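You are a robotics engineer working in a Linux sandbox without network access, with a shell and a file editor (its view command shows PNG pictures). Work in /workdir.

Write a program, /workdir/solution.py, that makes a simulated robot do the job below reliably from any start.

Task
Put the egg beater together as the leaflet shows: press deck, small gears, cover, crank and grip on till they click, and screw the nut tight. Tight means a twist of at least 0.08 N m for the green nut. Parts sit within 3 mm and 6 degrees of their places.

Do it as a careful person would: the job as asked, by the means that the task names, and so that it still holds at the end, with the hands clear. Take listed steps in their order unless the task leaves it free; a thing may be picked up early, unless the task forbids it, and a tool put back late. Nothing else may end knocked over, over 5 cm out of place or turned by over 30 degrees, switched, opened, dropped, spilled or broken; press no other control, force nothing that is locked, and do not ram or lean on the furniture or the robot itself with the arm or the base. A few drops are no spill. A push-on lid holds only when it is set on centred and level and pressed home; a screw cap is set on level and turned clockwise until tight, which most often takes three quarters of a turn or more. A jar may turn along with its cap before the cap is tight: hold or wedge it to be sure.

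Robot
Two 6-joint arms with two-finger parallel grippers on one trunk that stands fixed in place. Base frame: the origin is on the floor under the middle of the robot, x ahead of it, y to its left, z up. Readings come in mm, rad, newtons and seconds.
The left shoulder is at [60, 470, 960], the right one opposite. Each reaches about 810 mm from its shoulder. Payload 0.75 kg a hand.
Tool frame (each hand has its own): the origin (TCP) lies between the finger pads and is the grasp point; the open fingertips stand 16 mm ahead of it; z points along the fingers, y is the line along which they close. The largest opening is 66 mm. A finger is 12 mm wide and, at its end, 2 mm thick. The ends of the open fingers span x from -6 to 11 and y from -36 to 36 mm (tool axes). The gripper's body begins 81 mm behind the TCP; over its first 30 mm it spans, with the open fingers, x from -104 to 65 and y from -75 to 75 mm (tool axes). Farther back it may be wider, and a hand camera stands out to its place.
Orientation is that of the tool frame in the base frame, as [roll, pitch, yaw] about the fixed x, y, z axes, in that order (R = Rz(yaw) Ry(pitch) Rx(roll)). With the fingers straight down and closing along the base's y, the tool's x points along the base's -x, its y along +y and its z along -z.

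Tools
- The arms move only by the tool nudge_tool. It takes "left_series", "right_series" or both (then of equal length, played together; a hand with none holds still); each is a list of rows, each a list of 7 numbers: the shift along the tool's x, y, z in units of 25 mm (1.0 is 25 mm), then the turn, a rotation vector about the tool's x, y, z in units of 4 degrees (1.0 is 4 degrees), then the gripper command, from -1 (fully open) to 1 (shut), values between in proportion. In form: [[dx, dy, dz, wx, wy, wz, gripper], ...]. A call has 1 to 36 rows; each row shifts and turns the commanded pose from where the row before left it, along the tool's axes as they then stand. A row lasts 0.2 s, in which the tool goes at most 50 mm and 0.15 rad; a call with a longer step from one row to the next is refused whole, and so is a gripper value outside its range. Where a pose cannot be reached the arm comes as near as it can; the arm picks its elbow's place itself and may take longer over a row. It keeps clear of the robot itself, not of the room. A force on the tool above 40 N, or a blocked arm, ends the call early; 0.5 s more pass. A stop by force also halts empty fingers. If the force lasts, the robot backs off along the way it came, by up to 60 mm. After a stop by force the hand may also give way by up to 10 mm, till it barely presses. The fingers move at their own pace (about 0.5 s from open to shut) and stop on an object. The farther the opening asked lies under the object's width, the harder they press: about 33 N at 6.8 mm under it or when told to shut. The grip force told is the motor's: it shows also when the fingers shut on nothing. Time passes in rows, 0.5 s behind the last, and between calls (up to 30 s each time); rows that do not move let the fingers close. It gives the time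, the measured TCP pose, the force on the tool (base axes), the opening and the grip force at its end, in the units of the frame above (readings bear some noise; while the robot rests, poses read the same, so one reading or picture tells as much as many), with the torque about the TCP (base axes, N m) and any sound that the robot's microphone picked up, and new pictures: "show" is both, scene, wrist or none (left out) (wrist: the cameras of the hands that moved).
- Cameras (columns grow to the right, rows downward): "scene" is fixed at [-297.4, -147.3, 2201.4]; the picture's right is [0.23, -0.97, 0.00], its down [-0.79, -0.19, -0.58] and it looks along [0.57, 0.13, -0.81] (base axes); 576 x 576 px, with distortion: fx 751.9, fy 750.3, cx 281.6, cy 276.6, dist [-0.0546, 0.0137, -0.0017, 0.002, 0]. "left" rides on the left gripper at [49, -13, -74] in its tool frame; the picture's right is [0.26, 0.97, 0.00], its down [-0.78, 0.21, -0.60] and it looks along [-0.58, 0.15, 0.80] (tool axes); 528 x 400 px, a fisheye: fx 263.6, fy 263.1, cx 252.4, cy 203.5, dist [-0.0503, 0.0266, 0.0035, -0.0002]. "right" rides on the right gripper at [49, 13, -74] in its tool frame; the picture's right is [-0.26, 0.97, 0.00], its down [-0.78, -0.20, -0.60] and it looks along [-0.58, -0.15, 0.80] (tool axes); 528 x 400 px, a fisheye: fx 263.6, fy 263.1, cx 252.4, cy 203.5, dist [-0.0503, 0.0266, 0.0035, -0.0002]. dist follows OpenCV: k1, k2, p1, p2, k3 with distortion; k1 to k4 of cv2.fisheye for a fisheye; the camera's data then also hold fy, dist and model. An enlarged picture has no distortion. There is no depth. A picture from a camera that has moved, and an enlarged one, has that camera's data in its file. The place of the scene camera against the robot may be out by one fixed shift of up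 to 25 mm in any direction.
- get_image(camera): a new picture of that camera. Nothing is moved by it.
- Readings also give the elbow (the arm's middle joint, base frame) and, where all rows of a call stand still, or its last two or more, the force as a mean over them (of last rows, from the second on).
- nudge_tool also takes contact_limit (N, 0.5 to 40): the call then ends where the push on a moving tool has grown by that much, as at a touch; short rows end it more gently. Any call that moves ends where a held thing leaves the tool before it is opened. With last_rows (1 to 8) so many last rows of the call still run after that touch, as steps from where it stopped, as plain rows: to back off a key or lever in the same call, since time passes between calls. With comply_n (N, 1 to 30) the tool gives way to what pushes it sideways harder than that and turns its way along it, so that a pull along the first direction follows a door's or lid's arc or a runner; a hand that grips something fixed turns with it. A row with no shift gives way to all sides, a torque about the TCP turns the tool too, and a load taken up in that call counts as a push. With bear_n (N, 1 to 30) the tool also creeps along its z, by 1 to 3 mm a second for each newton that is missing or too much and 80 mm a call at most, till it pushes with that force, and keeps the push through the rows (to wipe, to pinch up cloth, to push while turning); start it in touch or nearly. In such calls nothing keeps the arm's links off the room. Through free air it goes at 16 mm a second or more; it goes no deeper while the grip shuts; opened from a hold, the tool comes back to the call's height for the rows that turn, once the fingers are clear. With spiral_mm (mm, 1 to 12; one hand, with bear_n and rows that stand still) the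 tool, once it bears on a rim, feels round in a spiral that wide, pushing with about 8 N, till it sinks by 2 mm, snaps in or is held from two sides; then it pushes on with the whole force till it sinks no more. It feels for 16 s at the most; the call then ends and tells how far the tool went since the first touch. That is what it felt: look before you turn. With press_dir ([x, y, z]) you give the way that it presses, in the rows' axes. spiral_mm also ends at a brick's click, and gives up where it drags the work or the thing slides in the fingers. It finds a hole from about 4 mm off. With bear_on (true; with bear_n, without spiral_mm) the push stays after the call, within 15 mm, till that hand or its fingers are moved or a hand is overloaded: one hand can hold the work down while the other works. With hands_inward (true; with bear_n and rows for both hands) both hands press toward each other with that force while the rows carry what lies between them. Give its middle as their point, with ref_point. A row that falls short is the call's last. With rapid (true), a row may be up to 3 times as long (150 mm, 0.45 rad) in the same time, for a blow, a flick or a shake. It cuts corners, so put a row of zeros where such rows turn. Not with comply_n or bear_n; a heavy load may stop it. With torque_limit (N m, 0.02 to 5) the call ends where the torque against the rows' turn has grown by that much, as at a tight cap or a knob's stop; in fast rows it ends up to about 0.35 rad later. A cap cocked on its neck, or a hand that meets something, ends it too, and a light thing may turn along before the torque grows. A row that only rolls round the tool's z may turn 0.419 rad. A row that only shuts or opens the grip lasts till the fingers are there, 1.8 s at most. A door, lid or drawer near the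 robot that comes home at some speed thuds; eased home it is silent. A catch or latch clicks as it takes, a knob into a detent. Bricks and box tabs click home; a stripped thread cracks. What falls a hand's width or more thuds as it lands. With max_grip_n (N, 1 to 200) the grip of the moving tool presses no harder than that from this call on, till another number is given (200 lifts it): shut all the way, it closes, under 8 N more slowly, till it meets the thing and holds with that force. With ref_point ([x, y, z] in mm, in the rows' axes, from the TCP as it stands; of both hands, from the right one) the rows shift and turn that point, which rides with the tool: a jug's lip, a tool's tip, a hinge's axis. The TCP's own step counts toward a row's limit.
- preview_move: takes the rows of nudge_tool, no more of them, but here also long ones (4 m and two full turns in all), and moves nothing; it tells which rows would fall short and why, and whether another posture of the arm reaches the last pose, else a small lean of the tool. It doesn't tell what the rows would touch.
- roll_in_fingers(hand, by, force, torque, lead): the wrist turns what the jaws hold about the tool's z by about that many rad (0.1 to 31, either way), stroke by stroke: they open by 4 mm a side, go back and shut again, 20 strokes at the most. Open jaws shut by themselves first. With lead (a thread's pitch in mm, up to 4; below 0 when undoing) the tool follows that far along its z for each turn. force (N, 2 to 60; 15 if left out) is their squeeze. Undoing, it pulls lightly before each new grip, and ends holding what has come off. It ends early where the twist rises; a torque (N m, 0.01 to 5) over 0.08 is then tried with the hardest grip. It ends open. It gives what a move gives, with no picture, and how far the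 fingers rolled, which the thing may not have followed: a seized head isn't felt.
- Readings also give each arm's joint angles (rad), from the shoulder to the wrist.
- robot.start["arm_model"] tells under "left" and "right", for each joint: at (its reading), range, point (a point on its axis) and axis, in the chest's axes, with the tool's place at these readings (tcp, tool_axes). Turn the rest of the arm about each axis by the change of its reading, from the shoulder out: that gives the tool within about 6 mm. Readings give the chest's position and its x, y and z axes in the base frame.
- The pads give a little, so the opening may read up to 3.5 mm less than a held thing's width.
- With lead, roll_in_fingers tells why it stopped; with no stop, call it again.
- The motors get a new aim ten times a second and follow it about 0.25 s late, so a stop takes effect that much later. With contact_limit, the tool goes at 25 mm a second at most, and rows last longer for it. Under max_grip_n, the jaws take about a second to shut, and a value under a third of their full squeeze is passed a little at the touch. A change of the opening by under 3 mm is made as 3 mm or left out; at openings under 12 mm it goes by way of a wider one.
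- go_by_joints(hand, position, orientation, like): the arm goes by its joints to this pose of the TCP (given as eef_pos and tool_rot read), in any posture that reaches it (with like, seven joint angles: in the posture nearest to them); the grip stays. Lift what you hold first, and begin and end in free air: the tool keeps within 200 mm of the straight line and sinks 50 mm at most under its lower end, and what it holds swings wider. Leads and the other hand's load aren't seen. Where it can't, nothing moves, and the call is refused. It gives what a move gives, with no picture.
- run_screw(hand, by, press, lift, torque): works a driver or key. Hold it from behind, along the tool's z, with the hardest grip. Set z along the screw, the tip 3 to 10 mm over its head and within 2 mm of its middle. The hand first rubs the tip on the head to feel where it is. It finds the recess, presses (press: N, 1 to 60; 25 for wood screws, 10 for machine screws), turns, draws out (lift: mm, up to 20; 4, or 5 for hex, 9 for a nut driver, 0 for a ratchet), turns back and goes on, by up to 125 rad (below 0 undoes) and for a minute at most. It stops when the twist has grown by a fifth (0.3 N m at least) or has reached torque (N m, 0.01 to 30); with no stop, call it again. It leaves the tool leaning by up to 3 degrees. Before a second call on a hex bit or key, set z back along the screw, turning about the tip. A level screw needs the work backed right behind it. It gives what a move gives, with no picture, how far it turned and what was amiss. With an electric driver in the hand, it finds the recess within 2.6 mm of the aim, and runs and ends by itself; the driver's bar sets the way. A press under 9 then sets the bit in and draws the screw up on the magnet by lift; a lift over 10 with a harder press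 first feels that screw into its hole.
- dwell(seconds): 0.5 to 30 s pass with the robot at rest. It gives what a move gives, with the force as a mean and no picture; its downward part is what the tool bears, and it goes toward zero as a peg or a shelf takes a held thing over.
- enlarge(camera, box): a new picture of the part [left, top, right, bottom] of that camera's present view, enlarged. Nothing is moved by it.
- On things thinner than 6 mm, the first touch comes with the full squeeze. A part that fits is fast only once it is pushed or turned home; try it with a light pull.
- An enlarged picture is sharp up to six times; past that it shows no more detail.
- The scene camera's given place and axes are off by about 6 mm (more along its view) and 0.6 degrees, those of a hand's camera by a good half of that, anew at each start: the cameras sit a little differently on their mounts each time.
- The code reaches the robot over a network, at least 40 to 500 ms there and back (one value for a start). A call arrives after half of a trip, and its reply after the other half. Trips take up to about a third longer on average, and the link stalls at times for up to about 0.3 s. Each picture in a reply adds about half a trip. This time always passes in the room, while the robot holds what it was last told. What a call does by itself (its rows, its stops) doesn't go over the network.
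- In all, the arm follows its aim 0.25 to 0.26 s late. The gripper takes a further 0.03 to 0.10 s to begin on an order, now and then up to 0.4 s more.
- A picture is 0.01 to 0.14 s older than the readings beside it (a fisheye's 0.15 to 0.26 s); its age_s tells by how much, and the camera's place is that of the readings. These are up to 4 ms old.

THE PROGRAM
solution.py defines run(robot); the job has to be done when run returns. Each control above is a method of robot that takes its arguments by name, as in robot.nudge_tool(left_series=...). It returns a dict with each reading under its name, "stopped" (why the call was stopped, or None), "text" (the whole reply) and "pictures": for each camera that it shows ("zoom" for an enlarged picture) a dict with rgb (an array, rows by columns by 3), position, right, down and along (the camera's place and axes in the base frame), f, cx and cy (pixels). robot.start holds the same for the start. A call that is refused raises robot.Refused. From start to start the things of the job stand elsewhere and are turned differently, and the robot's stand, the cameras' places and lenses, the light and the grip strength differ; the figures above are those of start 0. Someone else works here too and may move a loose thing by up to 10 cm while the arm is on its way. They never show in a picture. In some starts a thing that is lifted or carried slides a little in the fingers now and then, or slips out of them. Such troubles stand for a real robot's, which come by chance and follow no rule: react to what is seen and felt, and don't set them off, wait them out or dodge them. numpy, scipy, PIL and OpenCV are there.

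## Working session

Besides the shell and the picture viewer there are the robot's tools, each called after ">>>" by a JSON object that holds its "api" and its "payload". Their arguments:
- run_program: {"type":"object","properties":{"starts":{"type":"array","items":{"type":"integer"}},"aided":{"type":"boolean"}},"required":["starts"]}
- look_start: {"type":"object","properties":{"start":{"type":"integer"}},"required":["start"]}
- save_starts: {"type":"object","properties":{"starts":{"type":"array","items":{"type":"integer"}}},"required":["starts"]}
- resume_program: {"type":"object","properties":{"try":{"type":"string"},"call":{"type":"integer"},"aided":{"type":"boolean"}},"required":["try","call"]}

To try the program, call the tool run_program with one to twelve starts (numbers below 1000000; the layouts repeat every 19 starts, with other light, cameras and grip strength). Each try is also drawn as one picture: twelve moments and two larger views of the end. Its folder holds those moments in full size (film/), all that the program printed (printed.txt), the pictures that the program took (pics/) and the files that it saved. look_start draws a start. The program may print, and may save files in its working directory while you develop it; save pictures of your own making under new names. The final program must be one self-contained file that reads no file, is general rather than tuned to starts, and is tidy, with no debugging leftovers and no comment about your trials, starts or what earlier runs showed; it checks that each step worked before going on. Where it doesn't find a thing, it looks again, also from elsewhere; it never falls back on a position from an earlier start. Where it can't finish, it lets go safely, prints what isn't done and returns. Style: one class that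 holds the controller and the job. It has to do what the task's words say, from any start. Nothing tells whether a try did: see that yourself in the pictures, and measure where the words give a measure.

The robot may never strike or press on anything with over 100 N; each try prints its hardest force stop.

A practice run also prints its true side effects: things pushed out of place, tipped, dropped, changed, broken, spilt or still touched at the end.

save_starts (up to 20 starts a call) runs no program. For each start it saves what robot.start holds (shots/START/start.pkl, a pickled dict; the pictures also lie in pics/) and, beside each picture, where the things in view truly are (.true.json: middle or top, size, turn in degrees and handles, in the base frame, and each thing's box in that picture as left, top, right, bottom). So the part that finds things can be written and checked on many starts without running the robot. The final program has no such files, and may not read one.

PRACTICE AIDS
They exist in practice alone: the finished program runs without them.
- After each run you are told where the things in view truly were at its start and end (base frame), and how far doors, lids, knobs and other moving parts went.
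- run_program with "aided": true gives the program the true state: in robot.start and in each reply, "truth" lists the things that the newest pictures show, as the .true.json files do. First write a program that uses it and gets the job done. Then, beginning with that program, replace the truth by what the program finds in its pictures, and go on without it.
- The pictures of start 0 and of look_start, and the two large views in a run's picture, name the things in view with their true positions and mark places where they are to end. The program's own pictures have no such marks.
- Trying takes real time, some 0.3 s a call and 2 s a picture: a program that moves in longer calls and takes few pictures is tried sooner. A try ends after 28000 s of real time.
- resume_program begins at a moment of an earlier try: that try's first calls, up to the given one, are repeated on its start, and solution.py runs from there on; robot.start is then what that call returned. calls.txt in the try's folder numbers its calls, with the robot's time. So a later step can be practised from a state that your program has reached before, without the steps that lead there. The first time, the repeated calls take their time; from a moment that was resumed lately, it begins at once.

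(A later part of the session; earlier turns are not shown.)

```bash
cd /workdir; cat src/a_head.py; cat src/b_arm.py
```

```text
"""Assemble the egg beater: whisks, deck, drive gear, small gears, cover, crank, grip and nut.

Lengths are mm and angles rad. The arms calibrate themselves on the worktop's grain; all poses
are then true ones, as the hand cameras see them.
"""
from contextlib import suppress
from types import SimpleNamespace as Record

import cv2
import numpy as np
from scipy.spatial import cKDTree
from scipy.spatial.transform import Rotation

HANDS = ("left", "right")
OTHER = {"left": "right", "right": "left"}
MOVING = [0, 1, 3, 4, 5, 6]
TOP = 900.0
UP = np.array([0.0, 0.0, 1.0])
STAR = np.r_[np.eye(3), -np.eye(3)]
DEG = np.pi / 180
SPINS = np.arange(0, 360, 10) * DEG


def turn(vector):
    """The rotation matrix of a rotation vector."""
    return cv2.Rodrigues(np.asarray(vector, float))[0]


def turn_of(matrix):
    """The rotation vector of a rotation matrix."""
    return Rotation.from_matrix(matrix).as_rotvec()


def apart(pose, other):
    """The shift and the turn that lead from the other pose to this one."""
    return np.r_[pose[0] - other[0], turn_of(pose[1] @ other[1].T)]


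def unit(v):
    return v / np.maximum(np.linalg.norm(v, axis=-1, keepdims=True), 1e-12)


def square_up(matrix):
    u, _, vt = np.linalg.svd(matrix)
    return u @ vt


def wrap(angle, period=2 * np.pi):
    return (angle + period / 2) % period - period / 2


def among(thing, things):
    return any(thing is other for other in things)


def heading(angle):
    return np.array([np.cos(angle), np.sin(angle), 0.0])


def bearing(v):
    return np.arctan2(v[1], v[0])


def righting(axis):
    """The least turn that makes an axis point straight up."""
    return turn(unit(np.cross(axis, UP)) * np.arccos(np.clip(axis[2], -1, 1)))


def leaning(lean, azimuth, roll=0.0):
    """Tool axes with the fingers leaning from straight down toward the azimuth."""
    z = np.sin(lean) * heading(azimuth) - np.cos(lean) * UP
    y = heading(azimuth + np.pi / 2)
    return np.c_[np.cross(y, z), y, z] @ turn([0, 0, roll])


def to_pixels(view, local):
    """Pixels of points that are given in a camera's own axes."""
    x, y, z = local[..., 0], local[..., 1], local[..., 2]
    if view.dist is None:
        scale = 1 / np.maximum(z, 1e-3)
    else:
        radius = np.hypot(x, y) + 1e-9
        angle = np.arctan2(radius, z)
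        scale = angle * np.polyval([*view.dist[::-1], 1], angle ** 2) / radius
    return np.stack([x * scale, y * scale], -1) * view.focal + view.centre


def project(view, points):
    return to_pixels(view, (np.asarray(points, float) - view.place) @ view.axes)


def sample(image, pixels, outside=0):
    pixels = pixels.astype(np.float32)
    return cv2.remap(image, pixels[..., 0], pixels[..., 1], cv2.INTER_LINEAR,
                     borderMode=cv2.BORDER_CONSTANT, borderValue=(outside,) * 4)


def blur(image, sigma):
    return cv2.GaussianBlur(image, (0, 0), sigma)


def widen(mask, size):
    return cv2.dilate(mask.astype(np.uint8), np.ones((size, size), np.uint8)) > 0


# The part of the worktop that is mapped, one cell to the millimetre.
GRID = np.stack([*np.mgrid[180:720, -620:460], np.full((540, 1080), TOP)], -1).astype(float)
CELLS = GRID[::2, ::2]
# The heights over the worktop at which a fallen part is looked for.
LEVELS = np.arange(4, 120, 6)

# Spreads of an arm's errors: joint zeros, sag, base shift, camera shift, camera turn, base tilt.
ERROR_SPREAD = np.r_[[4 * DEG] * 6, [0.3 * DEG] * 3, [6.0] * 3, [4.0] * 3, [0.4 * DEG] * 5]

# Poses from which the worktop is surveyed: the TCP, then lean, azimuth and roll in degrees.
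SURVEY = {
    "left": [(270, 370, 1130, -5, 0, 0), (330, 330, 1130, 15, -15, 0), (300, 260, 1120, -5, -10, 0),
             (330, 210, 1110, 20, -60, -35), (340, 70, 1110, 5, -20, 0),
             (420, 60, 1085, 42, -55, 0), (400, 170, 1090, 35, -25, 25), (330, 150, 1120, 12, -90, -30)],
    "right": [(300, -340, 1110, -5, 0, 0), (360, -400, 1090, 22, 20, 40), (300, -130, 1110, 0, 0, 0),
              (380, -250, 1100, 20, 0, -10), (430, -110, 1070, 42, 50, 0), (420, -260, 1050, 40, 60, 25),
              (350, -90, 1100, 18, 85, 25)],
}
PARK = {"left": np.array([250.0, 330.0, 1170.0]), "right": np.array([270.0, -370.0, 1150.0])}

# Reading less command of each joint while it turns backward and forward, and how that grows with
# the level distance of the TCP from the joint.
PLAY = np.array([[0.18, 0.2, 0.9, 0.12, 0.2, 0.22], [-0.15, -0.2, -0.08, -0.18, -0.27, -0.2]]) * DEG
SAG = np.array([[0, 4.05, 0, 2.5, 1.8, 0], [0, 0.7, 0, 2.5, 1.8, 0]]) * DEG / 1000
# Turns of the joints that are too small to matter, and the joints' stiffness in N mm a rad.
STILL = np.array([0.015, 0.04, 0.03, 0.08, 0.04, 0.1]) * DEG
STIFFNESS = np.array([190.0, 265.0, 280.0, 60.0, 95.0, 25.0]) * 1000
# How far the wrist may be from the shoulder.
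REACH = 596.0

# For each part: how far from its foot it is held, when it stands and when it lies, and its width there;
# the height of its foot over the worktop when it is home, when it first meets what it goes on, and when
# it is brought over the beater; whether it clicks.
PARTS = {kind: Record(**dict(zip(("height", "waist", "width", "seat", "gate", "entry", "clicks"), row)))
         for kind, *row in (
    ("jar", 0, 0, 0, 0, 0, 0, False),
    ("whisk", 82, 82, 6, 9, 24, 102, False),
    ("deck", 33, 42, 10, 84, 109, 124, True),
    ("drive", 19, 25, 20, 97.6, 155.5, 165, False),
    ("gear", 10, 17, 14, 98, 117, 130, True),
    ("cover", 26, 33, 32, 97.6, 134, 162, True),
    ("crank", 2.5, 8, 28, 132, 155.5, 165, True),
    ("grip", 7, 7, 18, 140, 159, 168, True),
    ("nut", 4, 9, 26, 150.7, 155.5, 166, False))}
# How each part looks: its tint and the spread of that; from above, the radius that it fills and the
# radius beyond which it ends; the least share of its edges that a fit to enlarged pictures has to find.
LOOKS = {kind: Record(**dict(zip(("tint", "spread", "inner", "outer", "plain"), row))) for kind, *row in (
    ("deck", (-0.24, 0.11, 0.95), (0.15, 0.15, 0.3), 62, 70, 0.4),
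    ("cover", (0.75, 0.04, 0.25), (0.24, 0.2, 0.55), 48, 58, 0.4),
    ("jar", (0.27, 0.05, 0.12), (0.13, 0.1, 0.35), 60, 68, 0.3),
    ("rack", (-0.02, -0.23, 0.3), (0.14, 0.09, 0.35), 24, 62, 0.3),
    ("crank", (-0.24, 0.11, 0.95), (0.15, 0.15, 0.35), 12, 48, 0.4),
    ("drive", (-0.65, 0.65, -0.15), (0.25, 0.25, 0.7), 14, 32, 0.4),
    ("gear", (0.0, -1.1, 0.15), (0.25, 0.35, 0.7), 7, 16, 0.4),
    ("nut", (-0.7, -0.57, 0.4), (0.25, 0.25, 0.7), 10, 19, 0.3),
    ("grip", (0.85, 0.0, 0.0), (0.22, 0.2, 0.5), 8, 22, 0.35),
    ("whisk", (-0.2, 0.1, 0.6), (0.15, 0.15, 0.35), 14, 62, 0.4))}
# How a part may rest on the worktop if not upright: the tilt of its axis and the height of its foot.
RESTS = {"grip": [(87 * DEG, 9.15)]}
# The shares of a part's edges that a fit to whole pictures has to find, and that leave no doubt.
SEEN, SURE = 0.3, 0.55
# How far from the model's edges a fit looks for those seen, round by round.
WIDTHS = np.geomspace(1.2, 0.11, 13)
# The pushes, in newtons, with which a part is eased on, slid down its pin and made to click, and
# with which the beater is held down.
EASY, GUIDED, FIRM, STEADY = 3.0, 8.0, 31.0, 14.0
# The height of the nut's foot over the worktop when it has been screwed down on the crank.
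SCREWED = 145.0
# The steps in which the nut is turned, and the rise of the twist, in N m, at which it counts as tight:
# twice the twist that is asked for, as the reading is coarse.
NOTCH = 10 * DEG
TIGHT = 0.16


class Trouble(Exception):
    """A step cannot be finished."""


class EggBeater:
    """The controller of both arms and the job that they do."""

    def __init__(self, robot):
        self.robot = robot
        self.reading = robot.start
        self.sounds = []
        self.parts = [part(kind, GRID[0, 0]) for kind in (
            "jar", "deck", "cover", "rack", "crank", "drive", "gear", "gear", "nut", "grip", "whisk", "whisk")]
        self.built = self.parts[:1]
        self.things = []
        self.arms = {hand: self.make_arm(hand) for hand in HANDS}
        self.take(robot.start)

    # ---- Kinematics ----

    def make_arm(self, hand):
        model = self.reading["arm_model"][hand]
        chest = np.array(self.reading["chest position"])
        points = np.array(model["point"])[MOVING] + chest
        place, axes = self.read_pose(hand)
        picture = self.reading["pictures"][hand]
        view = square_up(np.c_[picture["right"], picture["down"], picture["along"]])
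        return Record(zero=np.array(model["at"])[MOVING], limits=np.array(model["range"])[MOVING],
                      points=points, axes=unit(np.array(model["axis"])[MOVING]),
                      tcp=np.array(model["tcp"]) + chest,
                      tool=square_up(np.array(model["tool_axes"]).T), shoulder=points[1],
                      errors=np.zeros(len(ERROR_SPREAD)), play=PLAY.copy(), command=None,
                      joints=None, grip=-1.0, load=None, hold=None,
                      mount=((picture["position"] - place) @ axes, axes.T @ view))

    def forward(self, hand, joints):
        """The TCP, the tool axes and the Jacobian of the ideal arm."""
        arm = self.arms[hand]
        rotation, shift = np.eye(3), np.zeros(3)
        points, axes = np.empty((6, 3)), np.empty((6, 3))
        for i in range(6):
            points[i], axes[i] = rotation @ arm.points[i] + shift, rotation @ arm.axes[i]
            step = turn(arm.axes[i] * (joints[i] - arm.zero[i]))
            shift = shift + rotation @ (arm.points[i] - step @ arm.points[i])
            rotation = rotation @ step
        tcp = rotation @ arm.tcp + shift
        return tcp, rotation @ arm.tool, np.r_[np.cross(axes, tcp - points).T, axes.T]

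    def true_forward(self, hand, joints, errors=None):
        """As forward, but for the real arm at these joint readings."""
        errors = self.arms[hand].errors if errors is None else errors
        bent = joints + errors[:6]
        bent[[1, 2, 4]] -= errors[6:9] * self.forward(hand, joints)[2][2, [1, 2, 4]] / 300
        tcp, axes, jacobian = self.forward(hand, bent)
        shoulder, tilt = self.arms[hand].shoulder, turn([*errors[18:20], 0])
        return shoulder + errors[9:12] + tilt @ (tcp - shoulder), tilt @ axes, jacobian

    def inverse(self, hand, place, axes, joints, model=None):
        """The joint readings, near the given ones, for a pose; None if it is out of reach."""
        limits = self.arms[hand].limits
        for _ in range(40):
            *pose, jacobian = (model or self.true_forward)(hand, joints)
            miss = apart((place, axes), pose)
            if np.abs(miss * [1, 1, 1, 200, 200, 200]).max() < 0.01:
                inside = (joints > limits[:, 0] + 0.04) & (joints < limits[:, 1] - 0.04)
                return joints if inside.all() else None
            step = np.linalg.lstsq(jacobian, miss, rcond=None)[0]
            joints = joints + step * min(1, 0.3 / np.abs(step).max())
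        return None

    def posture(self, hand, place, axes, spare=1):
        """The joint readings, roughly, for a pose; None if it is out of reach or leaves too little to spare."""
        arm = self.arms[hand]
        upper, fore = arm.points[2] - arm.shoulder, arm.points[4] - arm.points[2]
        wrist = self.wrist(hand, place, axes)
        a, b, c = np.linalg.norm([upper, fore, wrist], axis=1)
        if not 200 < c < REACH + 7 - 4 * spare:
            return None
        ahead = unit((upper + fore) * [1, 1, 0])
        first, second = (np.arctan2(link[2], link @ ahead) for link in (upper, fore))
        rise = np.arcsin(wrist[2] / c) + np.arccos((a * a + c * c - b * b) / (2 * a * c))
        bend = np.arccos((c * c - a * a - b * b) / (2 * a * b))
        sense = arm.axes[0, 2]
        joints = np.r_[arm.zero[:3] + [sense * wrap(bearing(wrist) - bearing(ahead)), first - rise,
                                       bend - first + second], 0, 0, 0]
        straight = self.forward(hand, joints)[1]
        joints[3:] = Rotation.from_matrix(straight.T @ axes).as_euler("ZYZ") * [sense, 1, sense]
        joints = joints - arm.errors[:6]
        inside = (joints > arm.limits[:, 0] + 0.1 * spare) & (joints < arm.limits[:, 1] - 0.1 * spare)
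        return joints if inside.all() and joints[4] > (7 + 6 * spare) * DEG else None

    def read_pose(self, hand):
        return (np.array(self.reading[hand + "_eef_pos"]),
                Rotation.from_euler("xyz", self.reading[hand + "_tool_rot"]).as_matrix())

    def joints(self, hand):
        return self.arms[hand].joints

    def pose(self, hand):
        return self.true_forward(hand, self.joints(hand))[:2]

    def azimuth(self, hand, place):
        return bearing(place - self.arms[hand].shoulder)

    def wrist(self, hand, place, axes):
        """Where the wrist is at this pose, from the shoulder."""
        arm = self.arms[hand]
        return place - np.linalg.norm(arm.tcp - arm.points[4]) * axes[:, 2] - arm.shoulder - arm.errors[9:12]

    def stretch(self, hand, place, axes):
        return np.linalg.norm(self.wrist(hand, place, axes))

    # ---- Motion ----

    def listen(self, reply):
        self.sounds += [line for line in reply["text"].splitlines() if line.startswith("heard")]

    def take(self, reply):
        """Note a reply's sounds and its joint angles, refined by the finer reading of the TCP."""
        self.reading = reply
        weight = np.array([0.01, 0.01, 0.01, 1, 1, 1])
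        self.listen(reply)
        for hand, arm in self.arms.items():
            joints = np.array(reply[hand + "_joint angles"])[MOVING]
            *pose, jacobian = self.forward(hand, joints)
            miss = apart(self.read_pose(hand), pose) * weight
            system = np.r_[jacobian * weight[:, None], np.eye(6)]
            arm.joints = joints + np.linalg.lstsq(system, np.r_[miss, np.zeros(6)], rcond=None)[0]
            if arm.load is not None:
                tcp, tool = self.pose(hand)
                arm.load.place, arm.load.axes = tcp + tool @ arm.hold[0], tool @ arm.hold[1]

    def synchronise(self, hand, command):
        """Give the arm, in free air, an absolute command close by, so that its command is known."""
        place, axes = self.forward(hand, command)[:2]
        with suppress(self.robot.Refused):
            self.take(self.robot.go_by_joints(
                hand=hand, position=place.tolist(), like=self.reading[hand + "_joint angles"],
                orientation=Rotation.from_matrix(axes).as_euler("xyz").tolist()))
        self.arms[hand].command = command

    def rows(self, hand, commands):
        """The rows that take the arm's command through these joint angles."""
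        arm = self.arms[hand]
        place, axes = self.forward(hand, arm.command)[:2]
        rows = []
        for command in commands:
            goal, goal_axes = self.forward(hand, command)[:2]
            spin = turn_of(axes.T @ goal_axes)
            count = 1 + int(max(np.linalg.norm(goal - place) / 48, np.linalg.norm(spin) / 0.145))
            for _ in range(count):
                shift = axes.T @ (goal - place) / count
                rows.append([*(shift / 25), *(spin / count / (4 * DEG)), arm.grip])
                axes = axes @ turn(spin / count)
            place, arm.command = goal, command
        return [[float(value) for value in row] for row in rows]

    def send(self, hand, commands, rest=0, **options):
        """Play joint commands; False if the robot stopped them."""
        arm = self.arms[hand]
        rows = self.rows(hand, [*commands] + [commands[-1]] * rest)
        for first in range(0, len(rows), 36):
            self.take(self.robot.nudge_tool(**{hand + "_series": rows[first:first + 36]}, **options))
            if self.reading["stopped"]:
                arm.command = self.joints(hand)
                return False
        return True

    def lags(self, hand, joints):
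        """How far each joint rests from its command after turning backward and forward."""
        return self.arms[hand].play - SAG * self.forward(hand, joints)[2][2]

    def bend(self, hand, joints, push):
        """How far each joint gives way while the TCP pushes down with this force."""
        return push * self.forward(hand, joints)[2][2] / STIFFNESS

    def lead(self, hand, path):
        """Commands that make the joints follow a path in spite of their play."""
        arm = self.arms[hand]
        before = self.joints(hand)
        lag = before - arm.command
        commands = []
        for joints in path:
            change = joints - before
            lag = np.where(np.abs(change) > STILL, np.where(change < 0, *self.lags(hand, joints)), lag)
            commands.append(joints - lag)
            before = joints
        return commands

    def learn_play(self, hand, before, goal):
        """Note how each joint lags after a move from these angles toward those."""
        arm = self.arms[hand]
        now = self.joints(hand)
        for i in np.flatnonzero(np.abs(goal - before) > STILL):
            side = int(goal[i] > before[i])
            surprise = np.clip(now[i] - goal[i], -0.5 * DEG, 0.5 * DEG)
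            arm.play[side, i] += 0.7 * surprise
            arm.play[1 - side, i] += 0.2 * surprise
        arm.play += 0.05 * (PLAY - arm.play)

    def follow(self, hand, path, rest=0):
        """Take the joints along a path in free air."""
        before = path[-2] if len(path) > 1 else self.joints(hand)
        done = self.send(hand, self.lead(hand, path), rest)
        self.check_hold(hand)
        if not done:
            raise Trouble(f"the {hand} hand was stopped: {self.reading['stopped']}")
        if np.linalg.norm(self.pose(hand)[0] - self.true_forward(hand, path[-1])[0]) > 35:
            raise Trouble(f"the {hand} hand fell short")
        self.learn_play(hand, before, path[-1])

    def line(self, hand, joints, poses, step):
        """Joint angles from the given ones along straight lines through poses of the true tool."""
        place, axes = self.true_forward(hand, joints)[:2]
        path = []
        for goal, goal_axes in poses:
            spin = turn_of(goal_axes @ axes.T)
            count = 1 + int(max(np.linalg.norm(goal - place), 300 * np.linalg.norm(spin)) / step)
            for share in np.arange(1, count + 1) / count:
                joints = self.inverse(hand, place + (goal - place) * share, turn(spin * share) @ axes, joints)
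                if joints is None:
                    raise Trouble(f"the {hand} hand cannot reach {np.round(goal)}")
                path.append(joints)
            place, axes = goal, goal_axes
        return path

    def move(self, hand, *poses, step=12.0, rest=0):
        """Go straight through poses in free air."""
        self.follow(hand, self.line(hand, self.joints(hand), poses, step), rest)

    def swing(self, hand, start, goal):
        """Joint angles between two postures, at a gentle pace."""
        jacobian = self.forward(hand, (start + goal) / 2)[2]
        change = goal - start
        count = 2 + int(max(np.linalg.norm(jacobian[:3] @ change) / 30, np.abs(change).max() / 0.11))
        shares = np.arange(1, count + 1) / count
        return list(start + np.outer(shares - np.sin(2 * np.pi * shares) / (4 * np.pi), change))

    def miss(self, hand, place, axes, point=np.zeros(3)):
        """How far a point of the tool is from where this pose puts it, and the turn missing."""
        tcp, tool = self.pose(hand)
        return place + axes @ point - tcp - tool @ point, turn_of(axes @ tool.T)

    def settle(self, hand, place, axes, within=0.5, point=np.zeros(3)):
        """Go to a pose close by, and correct until a point of the tool is within so much of its place."""
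        for attempt in range(8):
            shift, spin = self.miss(hand, place, axes, point)
            error = max(np.linalg.norm(shift * [1, 1, 0.4]), np.linalg.norm(spin) / (1.5 * DEG))
            if error < within * (1 + 0.1 * attempt):
                break
            self.move(hand, (place, axes))

    def set_grip(self, hand, opening, force=200):
        """Open the fingers to a width, or shut them with opening 0."""
        arm = self.arms[hand]
        arm.grip = float(np.clip(1 - opening / 33, -1, 1))
        self.send(hand, [arm.command], rest=1, max_grip_n=force)
        return self.opening(hand)

    def opening(self, hand):
        return self.reading[hand + "_grip_width"]
```

```bash
cd /workdir; cat src/d_choose.py src/e_nut.py src/b_plan.py
```

```text
    # ---- Choosing a grasp ----

    def grasp_pose(self, thing, grasp):
        """The tool's pose for a grasp: a lean and an azimuth against the part's axis, and a roll."""
        lean, azimuth, roll = grasp
        spec, axis = PARTS[thing.kind], thing.axes[:, 2]
        if not is_lying(thing):
            tilt = righting(axis).T
            axes = tilt @ leaning(lean, azimuth)
            return thing.place + spec.height * axis + tilt @ heading(azimuth) - axes @ TIP, axes
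        across = turn(azimuth * axis) @ unit(axis * axis[2] - UP)
        y, z = np.cross(across, axis), np.cos(lean) * across - np.sin(lean) * axis
        axes = np.c_[np.cross(y, z), y, z] @ turn([0, 0, roll])
        place = thing.place + spec.waist * axis + (9 - 6 * abs(np.sin(lean))) * across - axes @ (TIP - [6, 0, 0])
        tips = place + box((-3.5, 8.5), (-spec.width / 2 - 7, spec.width / 2 + 7), (15.5, 15.5), gap=99) @ axes.T
        return place - np.clip(3.3 - self.clearance(tips, [thing]), 0, 6) * across, axes

    def grasps(self, hand, thing):
        """The ways in which a hand might take a part from above."""
        if thing.axes[2, 2] < -0.5:
            return []
        if is_lying(thing):
            leans = range(-50 if thing.kind in ("grip", "nut") else 0, 56, 5)
            return [(lean * DEG, tilt * DEG, roll) for lean in leans for roll in (0, np.pi)
                    for tilt in ((0, -10, 10) if lean in (-15, 0, 15) else (0,))]
        azimuths = (round(self.azimuth(hand, thing.place) / (10 * DEG)) + np.arange(-8, 9)) * 10 * DEG
        azimuths = [azimuth for azimuth in azimuths if abs(heading(azimuth + np.pi / 2) @ thing.axes[:, 2]) < 0.3]
        grasps = [(lean * DEG, azimuth, 0) for lean in range(30, 66, 5) for azimuth in azimuths]
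        return [grasp for grasp in grasps if thing.kind != "crank" or self.straddles(thing, *grasp[:2])]

    @staticmethod
    def straddles(crank, lean, azimuth):
        """Whether fingers that shut on the crank's hub keep clear of its arm and its pin."""
        ahead, aside, _ = heading(azimuth) @ crank.axes
        return abs(aside) < (0.42 if ahead > 0 or lean < 38 * DEG else 0.16)

    def ease(self, hand, place, axes, thing, rise, margin, least=1.5):
        """How well a hand that holds a part comes down to a pose: 0 at best, -inf with less than the least room."""
        stretch = self.stretch(hand, place + rise * UP, axes)
        if stretch > REACH or any(self.posture(hand, place + z * UP, axes) is None for z in (0, rise)):
            return -np.inf
        points = [place + z * UP + hand_points(PARTS[thing.kind].width + spare) @ axes.T
                  for z, spare in ((0, 0), (0, margin), (12, margin), (25, margin))]
        room = self.clearance(np.concatenate(points), [thing], 12)
        if room < least:
            return -np.inf
        aside = axes[:, 2] @ heading(self.azimuth(hand, place) + np.pi / 2) / 0.45
        return -(aside ** 2 + 6 / (room - least + 1.5) - 0.5 + (max(stretch - 540, 0) / 45) ** 2)

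    def picks(self, thing):
        """The ways in which a part can be taken where it is, the easiest first."""
        picks = []
        for hand in HANDS:
            for grasp in self.grasps(hand, thing):
                pose = self.grasp_pose(thing, grasp)
                failures = sum(side == hand and np.abs(wrap(np.subtract(grasp, old))).max() < 12 * DEG
                               for side, old in thing.tried)
                ease = self.ease(hand, *pose, thing, 20, 12, -1 if thing.fallen else 1.5)
                picks.append((0.5 * ease - failures - (is_lying(thing) and grasp[1] != 0), hand, grasp, pose))
        return sorted(picks, key=lambda pick: -pick[0])

    def choose(self, thing, picks, goals, known):
        """The best way to carry a part to one of the goals, each of which has a merit of its own."""
        best = Record(ease=-np.inf)
        for ease, hand, grasp, (place, axes) in picks:
            if ease <= best.ease:
                break
            for goal in goals:
                spin = goal.axes @ thing.axes.T
                pose = goal.place + spin @ (place - thing.place), spin @ axes
                merit = ease + goal.merit
                if goal.rise > 0:
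                    merit -= ((pose[1][2, 2] + 0.67) / 0.26) ** 2 + 9 * (pose[1][2, 0] > 0)
                key = (hand, *np.round(pose[0]), *np.round(20 * pose[1].ravel()))
                if merit > best.ease and key not in known:
                    known[key] = self.ease(hand, *pose, thing, goal.rise or 20, 4)
                if merit > best.ease and merit + known[key] > best.ease:
                    best = Record(ease=merit + known[key], hand=hand, grasp=grasp, goal=goal, tool=pose[1])
        return best

    @staticmethod
    def goals(thing, place, spins, rise):
        """Poses of a part at a place, turned by these spins; upright, unless it lies and is just put down again."""
        axes = thing.axes if is_lying(thing) and not rise else upright(thing)
        return [Record(place=place, axes=turn(spin * UP) @ axes, rise=rise, merit=0.0) for spin in spins]

    def free_spots(self, thing):
        """Places among the parts' first ones where a part could be put down, the handiest first."""
        spots = [thing.place] * bool(thing.place[2] < TOP + 12 and not thing.fallen)
        height = (thing.place[2] - max(TOP, part_points(thing)[:, 2].min())) * is_lying(thing)
        grid = GRID[::35, ::35].reshape(-1, 3)
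        for spot in sorted(grid[self.inside(grid, 45)], key=lambda spot: np.linalg.norm(spot[:2] - [370, 0])):
            points = part_points(part(thing.kind, spot, thing.axes if is_lying(thing) else upright(thing)))
            if self.clearance(points * [1, 1, 0] + (TOP + 25) * UP, [thing]) >= 25:
                spots.append(spot + height * UP)
        return spots

    def plan(self, thing, goals_of):
        """The best way to carry a part to its goal or, if there is no good one, to a handier place."""
        picks, known = self.picks(thing), {}
        direct = self.choose(thing, picks, goals_of(thing), known)
        best = Record(ease=direct.ease + 3)
        keyed = is_lying(thing) or thing.kind in ("deck", "crank")
        for spot in self.free_spots(thing)[:12]:
            if best.ease > -5:
                break
            for spins in np.arange(0, 360, 30)[:, None] * DEG if keyed else [SPINS]:
                first = self.choose(thing, picks, self.goals(thing, spot, spins, 0), {})
                if first.ease > best.ease:
                    was, thing.place, thing.axes = (thing.place, thing.axes), spot, first.goal.axes
                    first.ease = 0.3 * first.ease + self.choose(thing, self.picks(thing), goals_of(thing), known).ease
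                    thing.place, thing.axes = was
                    best = max(best, first, key=lambda way: way.ease)
        if best.ease == -np.inf:
            raise Trouble(f"the {thing.kind} cannot be reached")
        return best if hasattr(best, "hand") else direct

    # ---- Screwing the nut ----

    def plan_twist(self, nut, site):
        """The hand that turns the nut, and its grasps along the longest stroke that it has room for."""
        seated = part("nut", self.spot(site, SCREWED))
        best = Record(merit=-np.inf)
        for hand in HANDS:
            for lean in np.array([45, 50, 55, 60]) * DEG:
                run = []
                for aside in np.arange(6, -7, -1) * NOTCH:
                    grasp = lean, self.azimuth(hand, nut.place) + aside, 0
                    clear = self.ease(hand, *self.grasp_pose(seated, grasp), nut, 14, 16) > -np.inf
                    run = run + [grasp] if clear else []
                    if len(run) > 3 and len(run) - lean > best.merit:
                        best = Record(merit=len(run) - lean, hand=hand, grasps=run)
        if best.merit == -np.inf:
            raise Trouble("there is no room to turn the nut")
        return best.hand, best.grasps

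    def gauge(self, hand, nut, site):
        """Fit the beater and the nut on it to an enlarged picture; how far the nut is over its seat."""
        views = [self.zoom(hand, np.r_[part_points(nut), nut.place + 25 * STAR], 2)]
        beater = [thing for thing in self.built if thing is not nut]
        search(views, beater + [nut], self.things, (5, 5, 0))
        search(views, [nut], self.things, (1.2, 1.2, 1.2), yaws(np.pi / 6, 0.04))
        whole = fit(views, [(beater + [nut], nut.place, [2, 2, 1, 0.005, 0.005, 0.03])], self.things, WIDTHS[:8])
        found = fit(views, [([nut], nut.place, [0.3, 0.3, 0.5, 0, 0, 0.05]),
                            (beater, nut.place, [0.05, 0.05, 0.5, 0, 0, 0.03])], self.things, WIDTHS[4:])
        self.show("gauge", views, [nut, *beater], found)
        if min(share(whole), share(found[0])) < SEEN:
            raise Trouble("the nut is not where it should be")
        height = nut.place[2] - self.spot(site, SCREWED)[2]
        nut.place = self.spot(site, SCREWED + height)
        return height

    def orbit(self, hand, nut, home, count):
        """Carry the fingers clockwise round the nut, and yield the twist on them after each notch.

        The hand bears down, which holds the jar on the worktop, and draws it gently toward its home.
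        """
        joints, (tcp, tool) = self.joints(hand), self.pose(hand)
        hold = (nut.place - tcp) @ tool * [1, 0, 1]
        pivot = tcp + tool @ hold
        pivot[:2] += np.clip(0.4 * (home - nut.place)[:2], -5, 5)
        for notch in range(count):
            turns = [turn(-max(notch - early, 0) * NOTCH * UP) @ tool for early in (2 / 3, 1 / 3, 0)]
            path = self.line(hand, joints, [(pivot - axes @ hold, axes) for axes in turns], 99)
            backward, forward = self.lags(hand, joints)
            lag = backward + (forward - backward) * np.clip(0.55 + (path[-1] - joints) / (1.5 * DEG), 0, 1)
            pushes = np.linspace(STEADY if notch else STEADY / 3, STEADY, 3)
            if not self.send(hand, [step - lag - self.bend(hand, step, push) for step, push in zip(path, pushes)]):
                raise Trouble(f"the {hand} hand was stopped: {self.reading['stopped']}")
            joints = path[-1]
            lever = (self.pose(hand)[0] - pivot) / 1000
            twist = (self.reading[hand + "_wrist_torque"] + np.cross(lever, self.reading[hand + "_wrist_force"]))[2]
            self.trace_twist(hand, np.concatenate(self.miss(hand, pivot - turns[-1] @ hold, turns[-1], hold)), twist)
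            yield twist

    def stroke(self, hand, nut, grasp, home, usual):
        """Take the nut and turn it by one stroke; the twists met, or None if they rise over the usual ones."""
        self.settle(hand, *self.grasp_pose(nut, grasp), 0.6)
        self.pinch(hand, nut)
        try:
            twists = []
            for twist in self.orbit(hand, nut, home, len(usual)):
                twists.append(twist)
                rises = (twists - usual[:len(twists)])[1:]
                if np.sum(rises > TIGHT) > 1:
                    print(f"The twist on the nut has risen by {rises.max():.2f} N m.")
                    return None
            return twists
        finally:
            self.relax(hand)
            self.set_grip(hand, 38)

    def tighten(self, nut, site):
        """Screw the nut down, stroke by stroke, until it is seen on the crank and felt to be tight."""
        hand, grasps = self.plan_twist(nut, site)
        place, axes = self.grasp_pose(nut, grasps[len(grasps) // 2])
        self.arms[hand].grip = 1 - 38 / 33
        self.park(OTHER[hand])
        self.travel(hand, *self.raised(hand, place, axes, place[2] + 20)[-1], rest=2)
        heights = [self.gauge(hand, nut, site)]
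        home, at, twists = nut.place, len(grasps) // 2, [np.full(len(grasps), 0.2)]
        for _ in range(400 // len(grasps)):
            self.move(hand, *[self.grasp_pose(nut, grasp) for grasp in grasps[at::-1]], step=60, rest=1)
            heights.append(self.gauge(hand, nut, site))
            self.trace_stroke(hand, nut, heights[-1])
            twists.append(self.stroke(hand, nut, grasps[0], home, np.median(twists, 0)))
            at = -1
            if twists[-1] is None:
                self.let_go(hand, 0)
                if min(heights[-2:]) > 2:
                    raise Trouble("the nut binds before it is down")
                return
        raise Trouble("the nut does not get tight")

    def trace_twist(self, *_):
        pass

    trace_stroke = trace_twist

    # ---- Keeping clear ----

    def clearance(self, points, ignore=(), enough=50):
        """The least distance of points from the worktop and the things on it."""
        gap = min(enough, points[:, 2].min() - TOP)
        low, high = points.min(0) - 140, points.max(0) + 140
        carried = [arm.load for arm in self.arms.values()]
        for thing in self.things:
            if ((low < thing.place) & (thing.place < high)).all() and not among(thing, [*ignore, *carried]):
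                gap = min(gap, distance_to(thing, points).min())
        if self.things:
            hob = np.maximum(self.area.back + 12 - points[:, 0], points[:, 2] - TOP - 45)
            beyond = points[:, 1] + 0.4 * points[:, 0] - self.area.left
            leaflet = np.maximum(0.6 * (points[:, 2] - TOP - np.minimum(1.4 * beyond, 270)), 200 - points[:, 0])
            gap = min(gap, hob.min(), leaflet.min())
        return gap

    def body(self, hand, pose=None, opening=None, loaded=True):
        """Points that stand for a hand at a pose, and for what it holds."""
        arm = self.arms[hand]
        place, axes = pose or self.pose(hand)
        points = hand_points(self.opening(hand) if opening is None else opening)
        if loaded and arm.load is not None:
            points = np.r_[points, part_points(part(arm.load.kind, *arm.hold))]
        return place + points @ axes.T

    def raised(self, hand, place, axes, height):
        """Poses from this one up to a height, drawn toward the shoulder as the reach demands."""
        reach = max(REACH, self.stretch(hand, place, axes))
        poses = []
        for z in np.linspace(place[2], height, 2 + int(abs(height - place[2]) / 20))[1:]:
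            spot = np.r_[place[:2], z]
            wrist = self.wrist(hand, spot, axes)
            excess = np.hypot(*wrist[:2]) - np.sqrt(reach ** 2 - wrist[2] ** 2)
            poses.append((spot - max(excess, 0) * heading(bearing(wrist)), axes))
        return poses

    def solve(self, hand, place, axes):
        """The joint readings for a pose; None if it is out of reach."""
        joints = self.posture(hand, place, axes, 0)
        return None if joints is None else self.inverse(hand, place, axes, joints)

    def limb(self, hand, joints, opening=None):
        """Points that stand for a hand, its load and its forearm."""
        arm = self.arms[hand]
        place, axes = self.true_forward(hand, joints)[:2]
        waist, shoulder = map(turn, ((joints - arm.zero)[:, None] * arm.axes)[:2])
        elbow = arm.shoulder + waist @ shoulder @ (arm.points[2] - arm.shoulder)
        forearm = np.linspace(place - 200 * axes[:, 2], elbow, 8)[:, None] + 35 * STAR
        return np.r_[self.body(hand, (place, axes), opening)[::3], forearm.reshape(-1, 3)]

    def ascent(self, hand, joints):
        """Joint angles on the way up from a posture: straight up where that goes, else by the shoulder alone."""
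        path = [joints]
        place, axes, jacobian = self.true_forward(hand, joints)
        while place[2] < 1210:
            higher = self.inverse(hand, place + 21 * UP, axes, path[-1])
            if higher is None or np.abs(higher - path[-1]).max() > 0.17:
                higher = path[-1] + [0, 21 / jacobian[2, 1], 0, 0, 0, 0]
            path.append(higher)
            place, axes, jacobian = self.true_forward(hand, higher)
        return path

    def route(self, hand, place, axes):
        """The lowest clear way to a pose, as its room and three paths: up, across and down."""
        here = self.pose(hand)[0]
        goal = self.solve(hand, place, axes)
        if goal is None:
            raise Trouble(f"the {hand} hand cannot reach {np.round(place)}")
        other = cKDTree(self.limb(OTHER[hand], self.joints(OTHER[hand])))
        ascents = self.ascent(hand, self.joints(hand)), self.ascent(hand, goal)
        best = -np.inf, []
        for spare in range(max(map(len, ascents)))[::-1]:
            up, down = (path[:max(1, len(path) - spare)] for path in ascents)
            across = self.swing(hand, up[-1], down[-1])
            room = np.inf
            for joints in [up[-1], *across, *down, *up[1:]]:
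                pose = self.true_forward(hand, joints)[:2]
                upright = min(np.linalg.norm((pose[0] - end)[:2]) for end in (here, place)) < 3
                if not upright or among(joints, [up[-1], *across]):
                    room = min(room, self.clearance(self.body(hand, pose)))
                room = min(room, other.query(self.limb(hand, joints))[0].min() - 15)
                if room < best[0] + 1:
                    break
            if room > best[0] + 1:
                best = room, [up[1:], across, down[-2::-1]]
            if room > 22:
                break
        return best

    def travel(self, hand, place, axes, rest=0):
        """Go to a pose, over whatever is in the way."""
        room, paths = self.route(hand, place, axes)
        if room < 20 and not self.is_parked(OTHER[hand]) and self.arms[OTHER[hand]].grip < 1:
            self.park(OTHER[hand])
            room, paths = self.route(hand, place, axes)
        if room < 5:
            raise Trouble(f"no clear way for the {hand} hand to {np.round(place)}")
        up, across, down = paths
        self.follow(hand, up + across)
        if self.things:
            self.synchronise(hand, self.arms[hand].command)
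        self.follow(hand, down or across[-1:], rest)

    def is_parked(self, hand):
        return np.linalg.norm(self.pose(hand)[0] - PARK[hand]) < 40

    def park(self, hand):
        if not self.is_parked(hand):
            for path in self.route(hand, PARK[hand], leaning(10 * DEG, self.azimuth(hand, PARK[hand])))[1]:
                if path:
                    self.follow(hand, path)
```

```bash
cd /workdir; cat src/c_cal.py; grep -n "def part\b" -A14 src/a_shapes.py; grep -n "^PARTS" -A22 src/a_shapes.py; cat tools/faultjob.py tools/off.py tools/sub.py
```

```text
    # ---- Pictures and calibration ----

    def make_view(self, hand, reply):
        self.listen(reply)
        (picture,) = reply["pictures"].values()
        view = Record(hand=hand, rgb=picture["rgb"], joints=self.joints(hand), dist=picture.get("dist"),
                      focal=np.array([picture["f"], picture.get("fy", picture["f"])]),
                      centre=np.array([picture["cx"], picture["cy"]]),
                      arms=[(side, self.joints(side), self.opening(side)) for side in HANDS])
        self.place_view(view)
        return view

    def place_view(self, view):
        view.place, view.axes = self.camera_pose(view.hand, view.joints)
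        view.hands = [(*self.true_forward(side, joints)[:2], opening) for side, joints, opening in view.arms]

    def camera_pose(self, hand, joints, errors=None):
        arm = self.arms[hand]
        errors = arm.errors if errors is None else errors
        tcp, tool, _ = self.true_forward(hand, joints, errors)
        return tcp + tool @ (arm.mount[0] + errors[12:15]), tool @ turn(errors[15:18]) @ arm.mount[1]

    def look(self, hand):
        """The whole picture of a hand's camera."""
        view = self.make_view(hand, self.robot.get_image(camera=hand))
        self.arms[hand].lens = view
        return view

    def zoom(self, hand, points, margin):
        """An enlarged picture of a hand's camera that takes in these points with a margin."""
        lens = Record(**vars(self.arms[hand].lens))
        lens.place, lens.axes = self.camera_pose(hand, self.joints(hand))
        size = np.array(lens.rgb.shape[1::-1])
        pixels = np.clip(project(lens, points), 0, size)
        margin *= lens.focal[0] / np.linalg.norm(points.mean(0) - lens.place)
        half = np.clip(np.ptp(pixels, axis=0).max() / 2 + margin, 42, 150)
        middle = np.clip((pixels.min(0) + pixels.max(0)) / 2, half, size - half)
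        box = np.round(np.r_[middle - half, middle + half]).astype(int).tolist()
        return self.make_view(hand, self.robot.enlarge(camera=hand, box=box))

    @staticmethod
    def grain(view):
        """The worktop's grain as seen from straight above, and where it is plain to see."""
        pixels = project(view, GRID)
        grey = np.log(sample(view.rgb, pixels).astype(np.float32).mean(2) + 10)
        grain = blur(grey, 1.0) - blur(grey, 4.0)
        reach = np.linalg.norm(GRID - view.place, axis=2)
        coarseness = reach ** 2 / (view.place[2] - TOP) / view.focal[0]
        inside = sample(np.ones(view.rgb.shape[:2], np.float32), pixels) > 0.99
        edges = np.abs(blur(grey, 2.0) - blur(grey, 6.0)) > 0.13
        return grain, ~widen(edges | ~inside | (coarseness > 2.8), 5)

    @staticmethod
    def match_grain(first, second, search, half=12):
        """Pairs of cells at which two maps of the grain show the same patch."""
        room = ~widen(~first[1], 2 * half + 1) & ~widen(~second[1], half)
        border = search + half
        pairs = []
        for cell in np.argwhere(room[border:-border:16, border:-border:16]) * 16 + border:
            i, j = cell
            score = cv2.matchTemplate(second[0][i - border:i + border + 1, j - border:j + border + 1],
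                                      first[0][i - half:i + half + 1, j - half:j + half + 1],
                                      cv2.TM_CCOEFF_NORMED)
            a, b = np.unravel_index(score.argmax(), score.shape)
            if score[a, b] > 0.6 and 0 < a < 2 * search and 0 < b < 2 * search:
                peaks = np.array([score[a - 1:a + 2, b], score[a, b - 1:b + 2]])
                fine = (peaks[:, 2] - peaks[:, 0]) / (2 * (peaks @ [-1, 2, -1]) + 1e-9)
                pairs.append([cell, cell + [a - search, b - search] + fine])
        return np.reshape(pairs, (-1, 2, 2))

    def calibrate(self, views):
        """Fit the errors of both arms, so that all views agree about the worktop's grain."""
        wide = 50, (30, 20, 12, 8, 4, 2, 1)
        for search, spreads in (wide, wide, (8, (2, 1, 0.5)), (3, (0.5, 0.4))):
            maps = [self.grain(view) for view in views]
            links = []
            for i, j in zip(*np.triu_indices(len(views), 1)):
                cells = self.match_grain(maps[i], maps[j], search)
                if len(cells) >= 6:
                    points = GRID[0, 0] + np.pad(cells, ((0, 0), (0, 0), (0, 1)))
                    links.append([(k, (points[:, side] - views[k].place) @ views[k].axes)
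                                  for side, k in enumerate((i, j))])
            for spread in spreads:
                misses = self.refine_errors(views, links, spread)
        shared = sum((miss < 1).sum() for ((i, _), (j, _)), miss in zip(links, misses)
                     if views[i].hand != views[j].hand)
        self.trace_shared(shared, misses)
        if shared < 150:
            raise Trouble("the two hands' cameras do not agree")

    def refine_errors(self, views, links, spread):
        """One robust least-squares step on the arms' errors and a small slack of each view."""
        count = len(ERROR_SPREAD)
        slack = np.tile([0.25, 0.25, 0.25, 0.04 * DEG, 0.04 * DEG, 0.04 * DEG], len(views))
        chain = np.c_[np.zeros((6 * len(views), 2 * count)), np.diag(slack)]
        for k, view in enumerate(views):
            errors = self.arms[view.hand].errors
            for i, change in enumerate(np.diag(ERROR_SPREAD) * 1e-3):
                place, axes = self.camera_pose(view.hand, view.joints, errors + change)
                chain[6 * k:6 * k + 6, HANDS.index(view.hand) * count + i] = 1e3 * np.r_[
                    place - view.place, turn_of(axes @ view.axes.T)]
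        normal, pull, misses = np.zeros((len(slack),) * 2), np.zeros(len(slack)), []
        for link in links:
            spots, slopes = [], []
            for k, rays in link:
                rays = rays @ views[k].axes.T
                rays = rays * (TOP - views[k].place[2]) / rays[:, 2:]
                slide = np.eye(3)[:2] - rays[:, :2, None] / rays[:, 2:, None] * UP
                spots.append((views[k].place + rays)[:, :2])
                slopes.append(np.concatenate([slide, np.cross(rays[:, None], slide)], 2))
            miss, slope = spots[0] - spots[1], np.concatenate([slopes[0], -slopes[1]], 2)
            misses.append(np.linalg.norm(miss, axis=1))
            weight = 1 / (spread ** 2 + misses[-1] ** 2)
            index = np.concatenate([6 * k + np.arange(6) for k, _ in link])
            normal[np.ix_(index, index)] += np.einsum("n,nai,naj->ij", weight, slope, slope)
            pull[index] += np.einsum("n,nai,na->i", weight, slope, miss)
        now = np.r_[np.concatenate([self.arms[hand].errors / ERROR_SPREAD for hand in HANDS]),
                    np.zeros(len(slack))]
        step = -np.linalg.solve(chain.T @ normal @ chain + np.eye(len(now)), chain.T @ pull + now)
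        for i, hand in enumerate(HANDS):
            self.arms[hand].errors += step[i * count:(i + 1) * count] * ERROR_SPREAD
        for view in views:
            self.place_view(view)
        return misses

    def survey(self, repeat):
        """Pictures of the worktop that the empty hands take from many poses, other ones for each repeat."""
        offset = -25 * (repeat > 0) * heading(2.0 * repeat + 2)
        for hand in HANDS[::-1] if not self.things else sorted(HANDS, key=lambda hand: -self.pose(hand)[0][2]):
            self.park(hand)
        roof = max([part_points(thing)[:, 2].max() for thing in self.built]) + 25
        views = []
        for hand in HANDS:
            for *place, lean, azimuth, roll in SURVEY[hand] * (self.arms[hand].load is None):
                place, axes = place + offset, leaning(lean * DEG, azimuth * DEG, roll * DEG)
                place[2] += max(0, roof - self.body(hand, (place, axes))[:, 2].min())
                if self.solve(hand, place, axes) is not None:
                    self.arms[hand].grip = -1.0
                    self.travel(hand, place, axes, rest=3)
                    views.append(self.look(hand))
            self.park(hand)
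        return views

95:def part(kind, place, axes=np.eye(3)):
96-    """A part at a pose, with the grasps tried on it; its edges count only from its floor up, a height over its foot."""
97-    return Record(kind=kind, place=np.array(place, float), axes=np.array(axes, float), floor=0.0, tried=[],
98-                  fallen=False)
99-
100-
101-def is_lying(thing):
102-    return thing.axes[2, 2] < 0.5
103-
104-
105-def upright(thing):
106-    """A part's axes when it is stood up by the least turn."""
107-    return righting(thing.axes[:, 2]) @ thing.axes
108-
109-
"""dev experiments: whole or partial jobs with injected drops and forced surveys"""
from devjob import *
class Faulty(Dev):
    rng=np.random.default_rng(); drops=[]; rows_range=(2,14); stop_after=None; surveys=False
    def follow(s,hand,path,rest=0):
        a=s.arms[hand]
        if a.load is not None and a.load.kind in s.drops and len(path)>5 and getattr(s,'travelling',0):
            s.drops=list(s.drops); s.drops.remove(a.load.kind)
            cmds=s.lead(hand,path); k=min(int(s.rng.integers(*s.rows_range)),len(cmds)-1)
            rows=s.rows(hand,cmds[:k]); a.grip=float(1-(s.opening(hand)+5)/33); rows+=s.rows(hand,(cmds[k:]+cmds[-1:]*3)[:2])
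            p=s.true_forward(hand,path[min(k+1,len(path)-1)]); print('LETGO',a.load.kind,'row',k,'of',len(cmds),'at',fmt(p[0]+p[1]@a.hold[0],0)); kind=a.load.kind
            for i in range(0,len(rows),36): s.take(s.robot.nudge_tool(**{hand+'_series':rows[i:i+36]}))
            s.take(s.robot.dwell(seconds=0.6)); s.set_grip(hand,0); s.robot.get_image(camera='scene'); tell(s,kind); s.check_hold(hand); raise Trouble('still held')
        super().follow(hand,path,rest)
    def travel(s,*a,**k):
        s.travelling=1
        try: super().travel(*a,**k)
        finally: s.travelling=0
    def trace_trouble(s):
        print('TROUBLE at call',s.calls,'clock',s.reading['clock']); s.same=getattr(s,'same',0)+1
        if s.same>3: raise RuntimeError('too many')
    def trace_done(s,t): super().trace_done(t); s.same=0
    def persist(s,step,*a):
        super().persist(step,*a)
        if s.surveys and step!=s.tighten:
            V=s.survey(int(s.rng.integers(0,2))); s.robot.get_image(camera='scene'); s.stage(V)
        if a[0].kind==s.stop_after and all(among(t,s.built) for t in s.every(s.stop_after)): raise StopIteration
    def stage(s,V):
        pickle.dump(dict(views=V,arms=s.arms,truth=s.truth,parts=s.parts,things=s.things,built=s.built,area=s.area),open(f'stage{s.calls:04d}.pkl','wb'))
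    def take_stock(s,V):
        if s.things: s.robot.get_image(camera='scene'); s.stage(V)
        EggBeater.take_stock(s,V)
def tell(j,kind):
    for t in j.truth.get(NAMES[kind],[]): print('   LANDED',kind,{k:v for k,v in t.items() if k in('centre','foot_top_z','yaw','tilt','on')})
def fault_run(robot,**k):
    out=sys.stdout; sys.stdout=open('log.txt','w',buffering=1); j=Faulty(robot); vars(j).update(k)
    try: j.work(); say_truth(j,*NAMES)
    except StopIteration: print('ENDED as planned'); j.wind_up()
    except Exception: traceback.print_exc(file=sys.stdout)
    finally: j.dump(); sys.stdout.flush(); sys.stdout=out
import sys; sys.path.insert(0,'/workdir/tools')
from devjob import *
def restore(run,n,shot=None,survey=None):
    """offline controller from a survey pkl (and the state of a later shot)"""
    d=f'/workdir/runs/{run}_start{n}/'
    st=pickle.load(open(f'/workdir/shots/{n%19}/start.pkl','rb'))
    j=EggBeater(Record(start=st))
    k=pickle.load(open(survey and d+survey or sorted(glob.glob(d+'survey*.pkl'))[0],'rb')); j.arms=k['arms']; j.take_stock(k['views']); j.views=k['views']; j.truth=k['truth']
    if shot:
        s=pickle.load(open(glob.glob(d+shot+'*.pkl')[0],'rb')); j.arms=s['arms']; j.things=s['things']; j.built=s['built']; j.parts=list(j.things); j.views=s['views']
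        for h,_,o in s['views'][0].arms: j.reading[h+'_grip_width']=o
    return j

def stage(path):
    """offline controller as it stood at a stage survey"""
    n=int(path.split('_start')[1].split('/')[0]); st=pickle.load(open(f'/workdir/shots/{n%19}/start.pkl','rb'))
    j=EggBeater(Record(start=st)); vars(j).update(pickle.load(open(path,'rb'))); return j
def sub(f,a,b):
    f=f if '/' in f else '/workdir/src/'+f
    s=open(f).read(); assert s.count(a)==1,(f,s.count(a),a); open(f,'w').write(s.replace(a,b))
```

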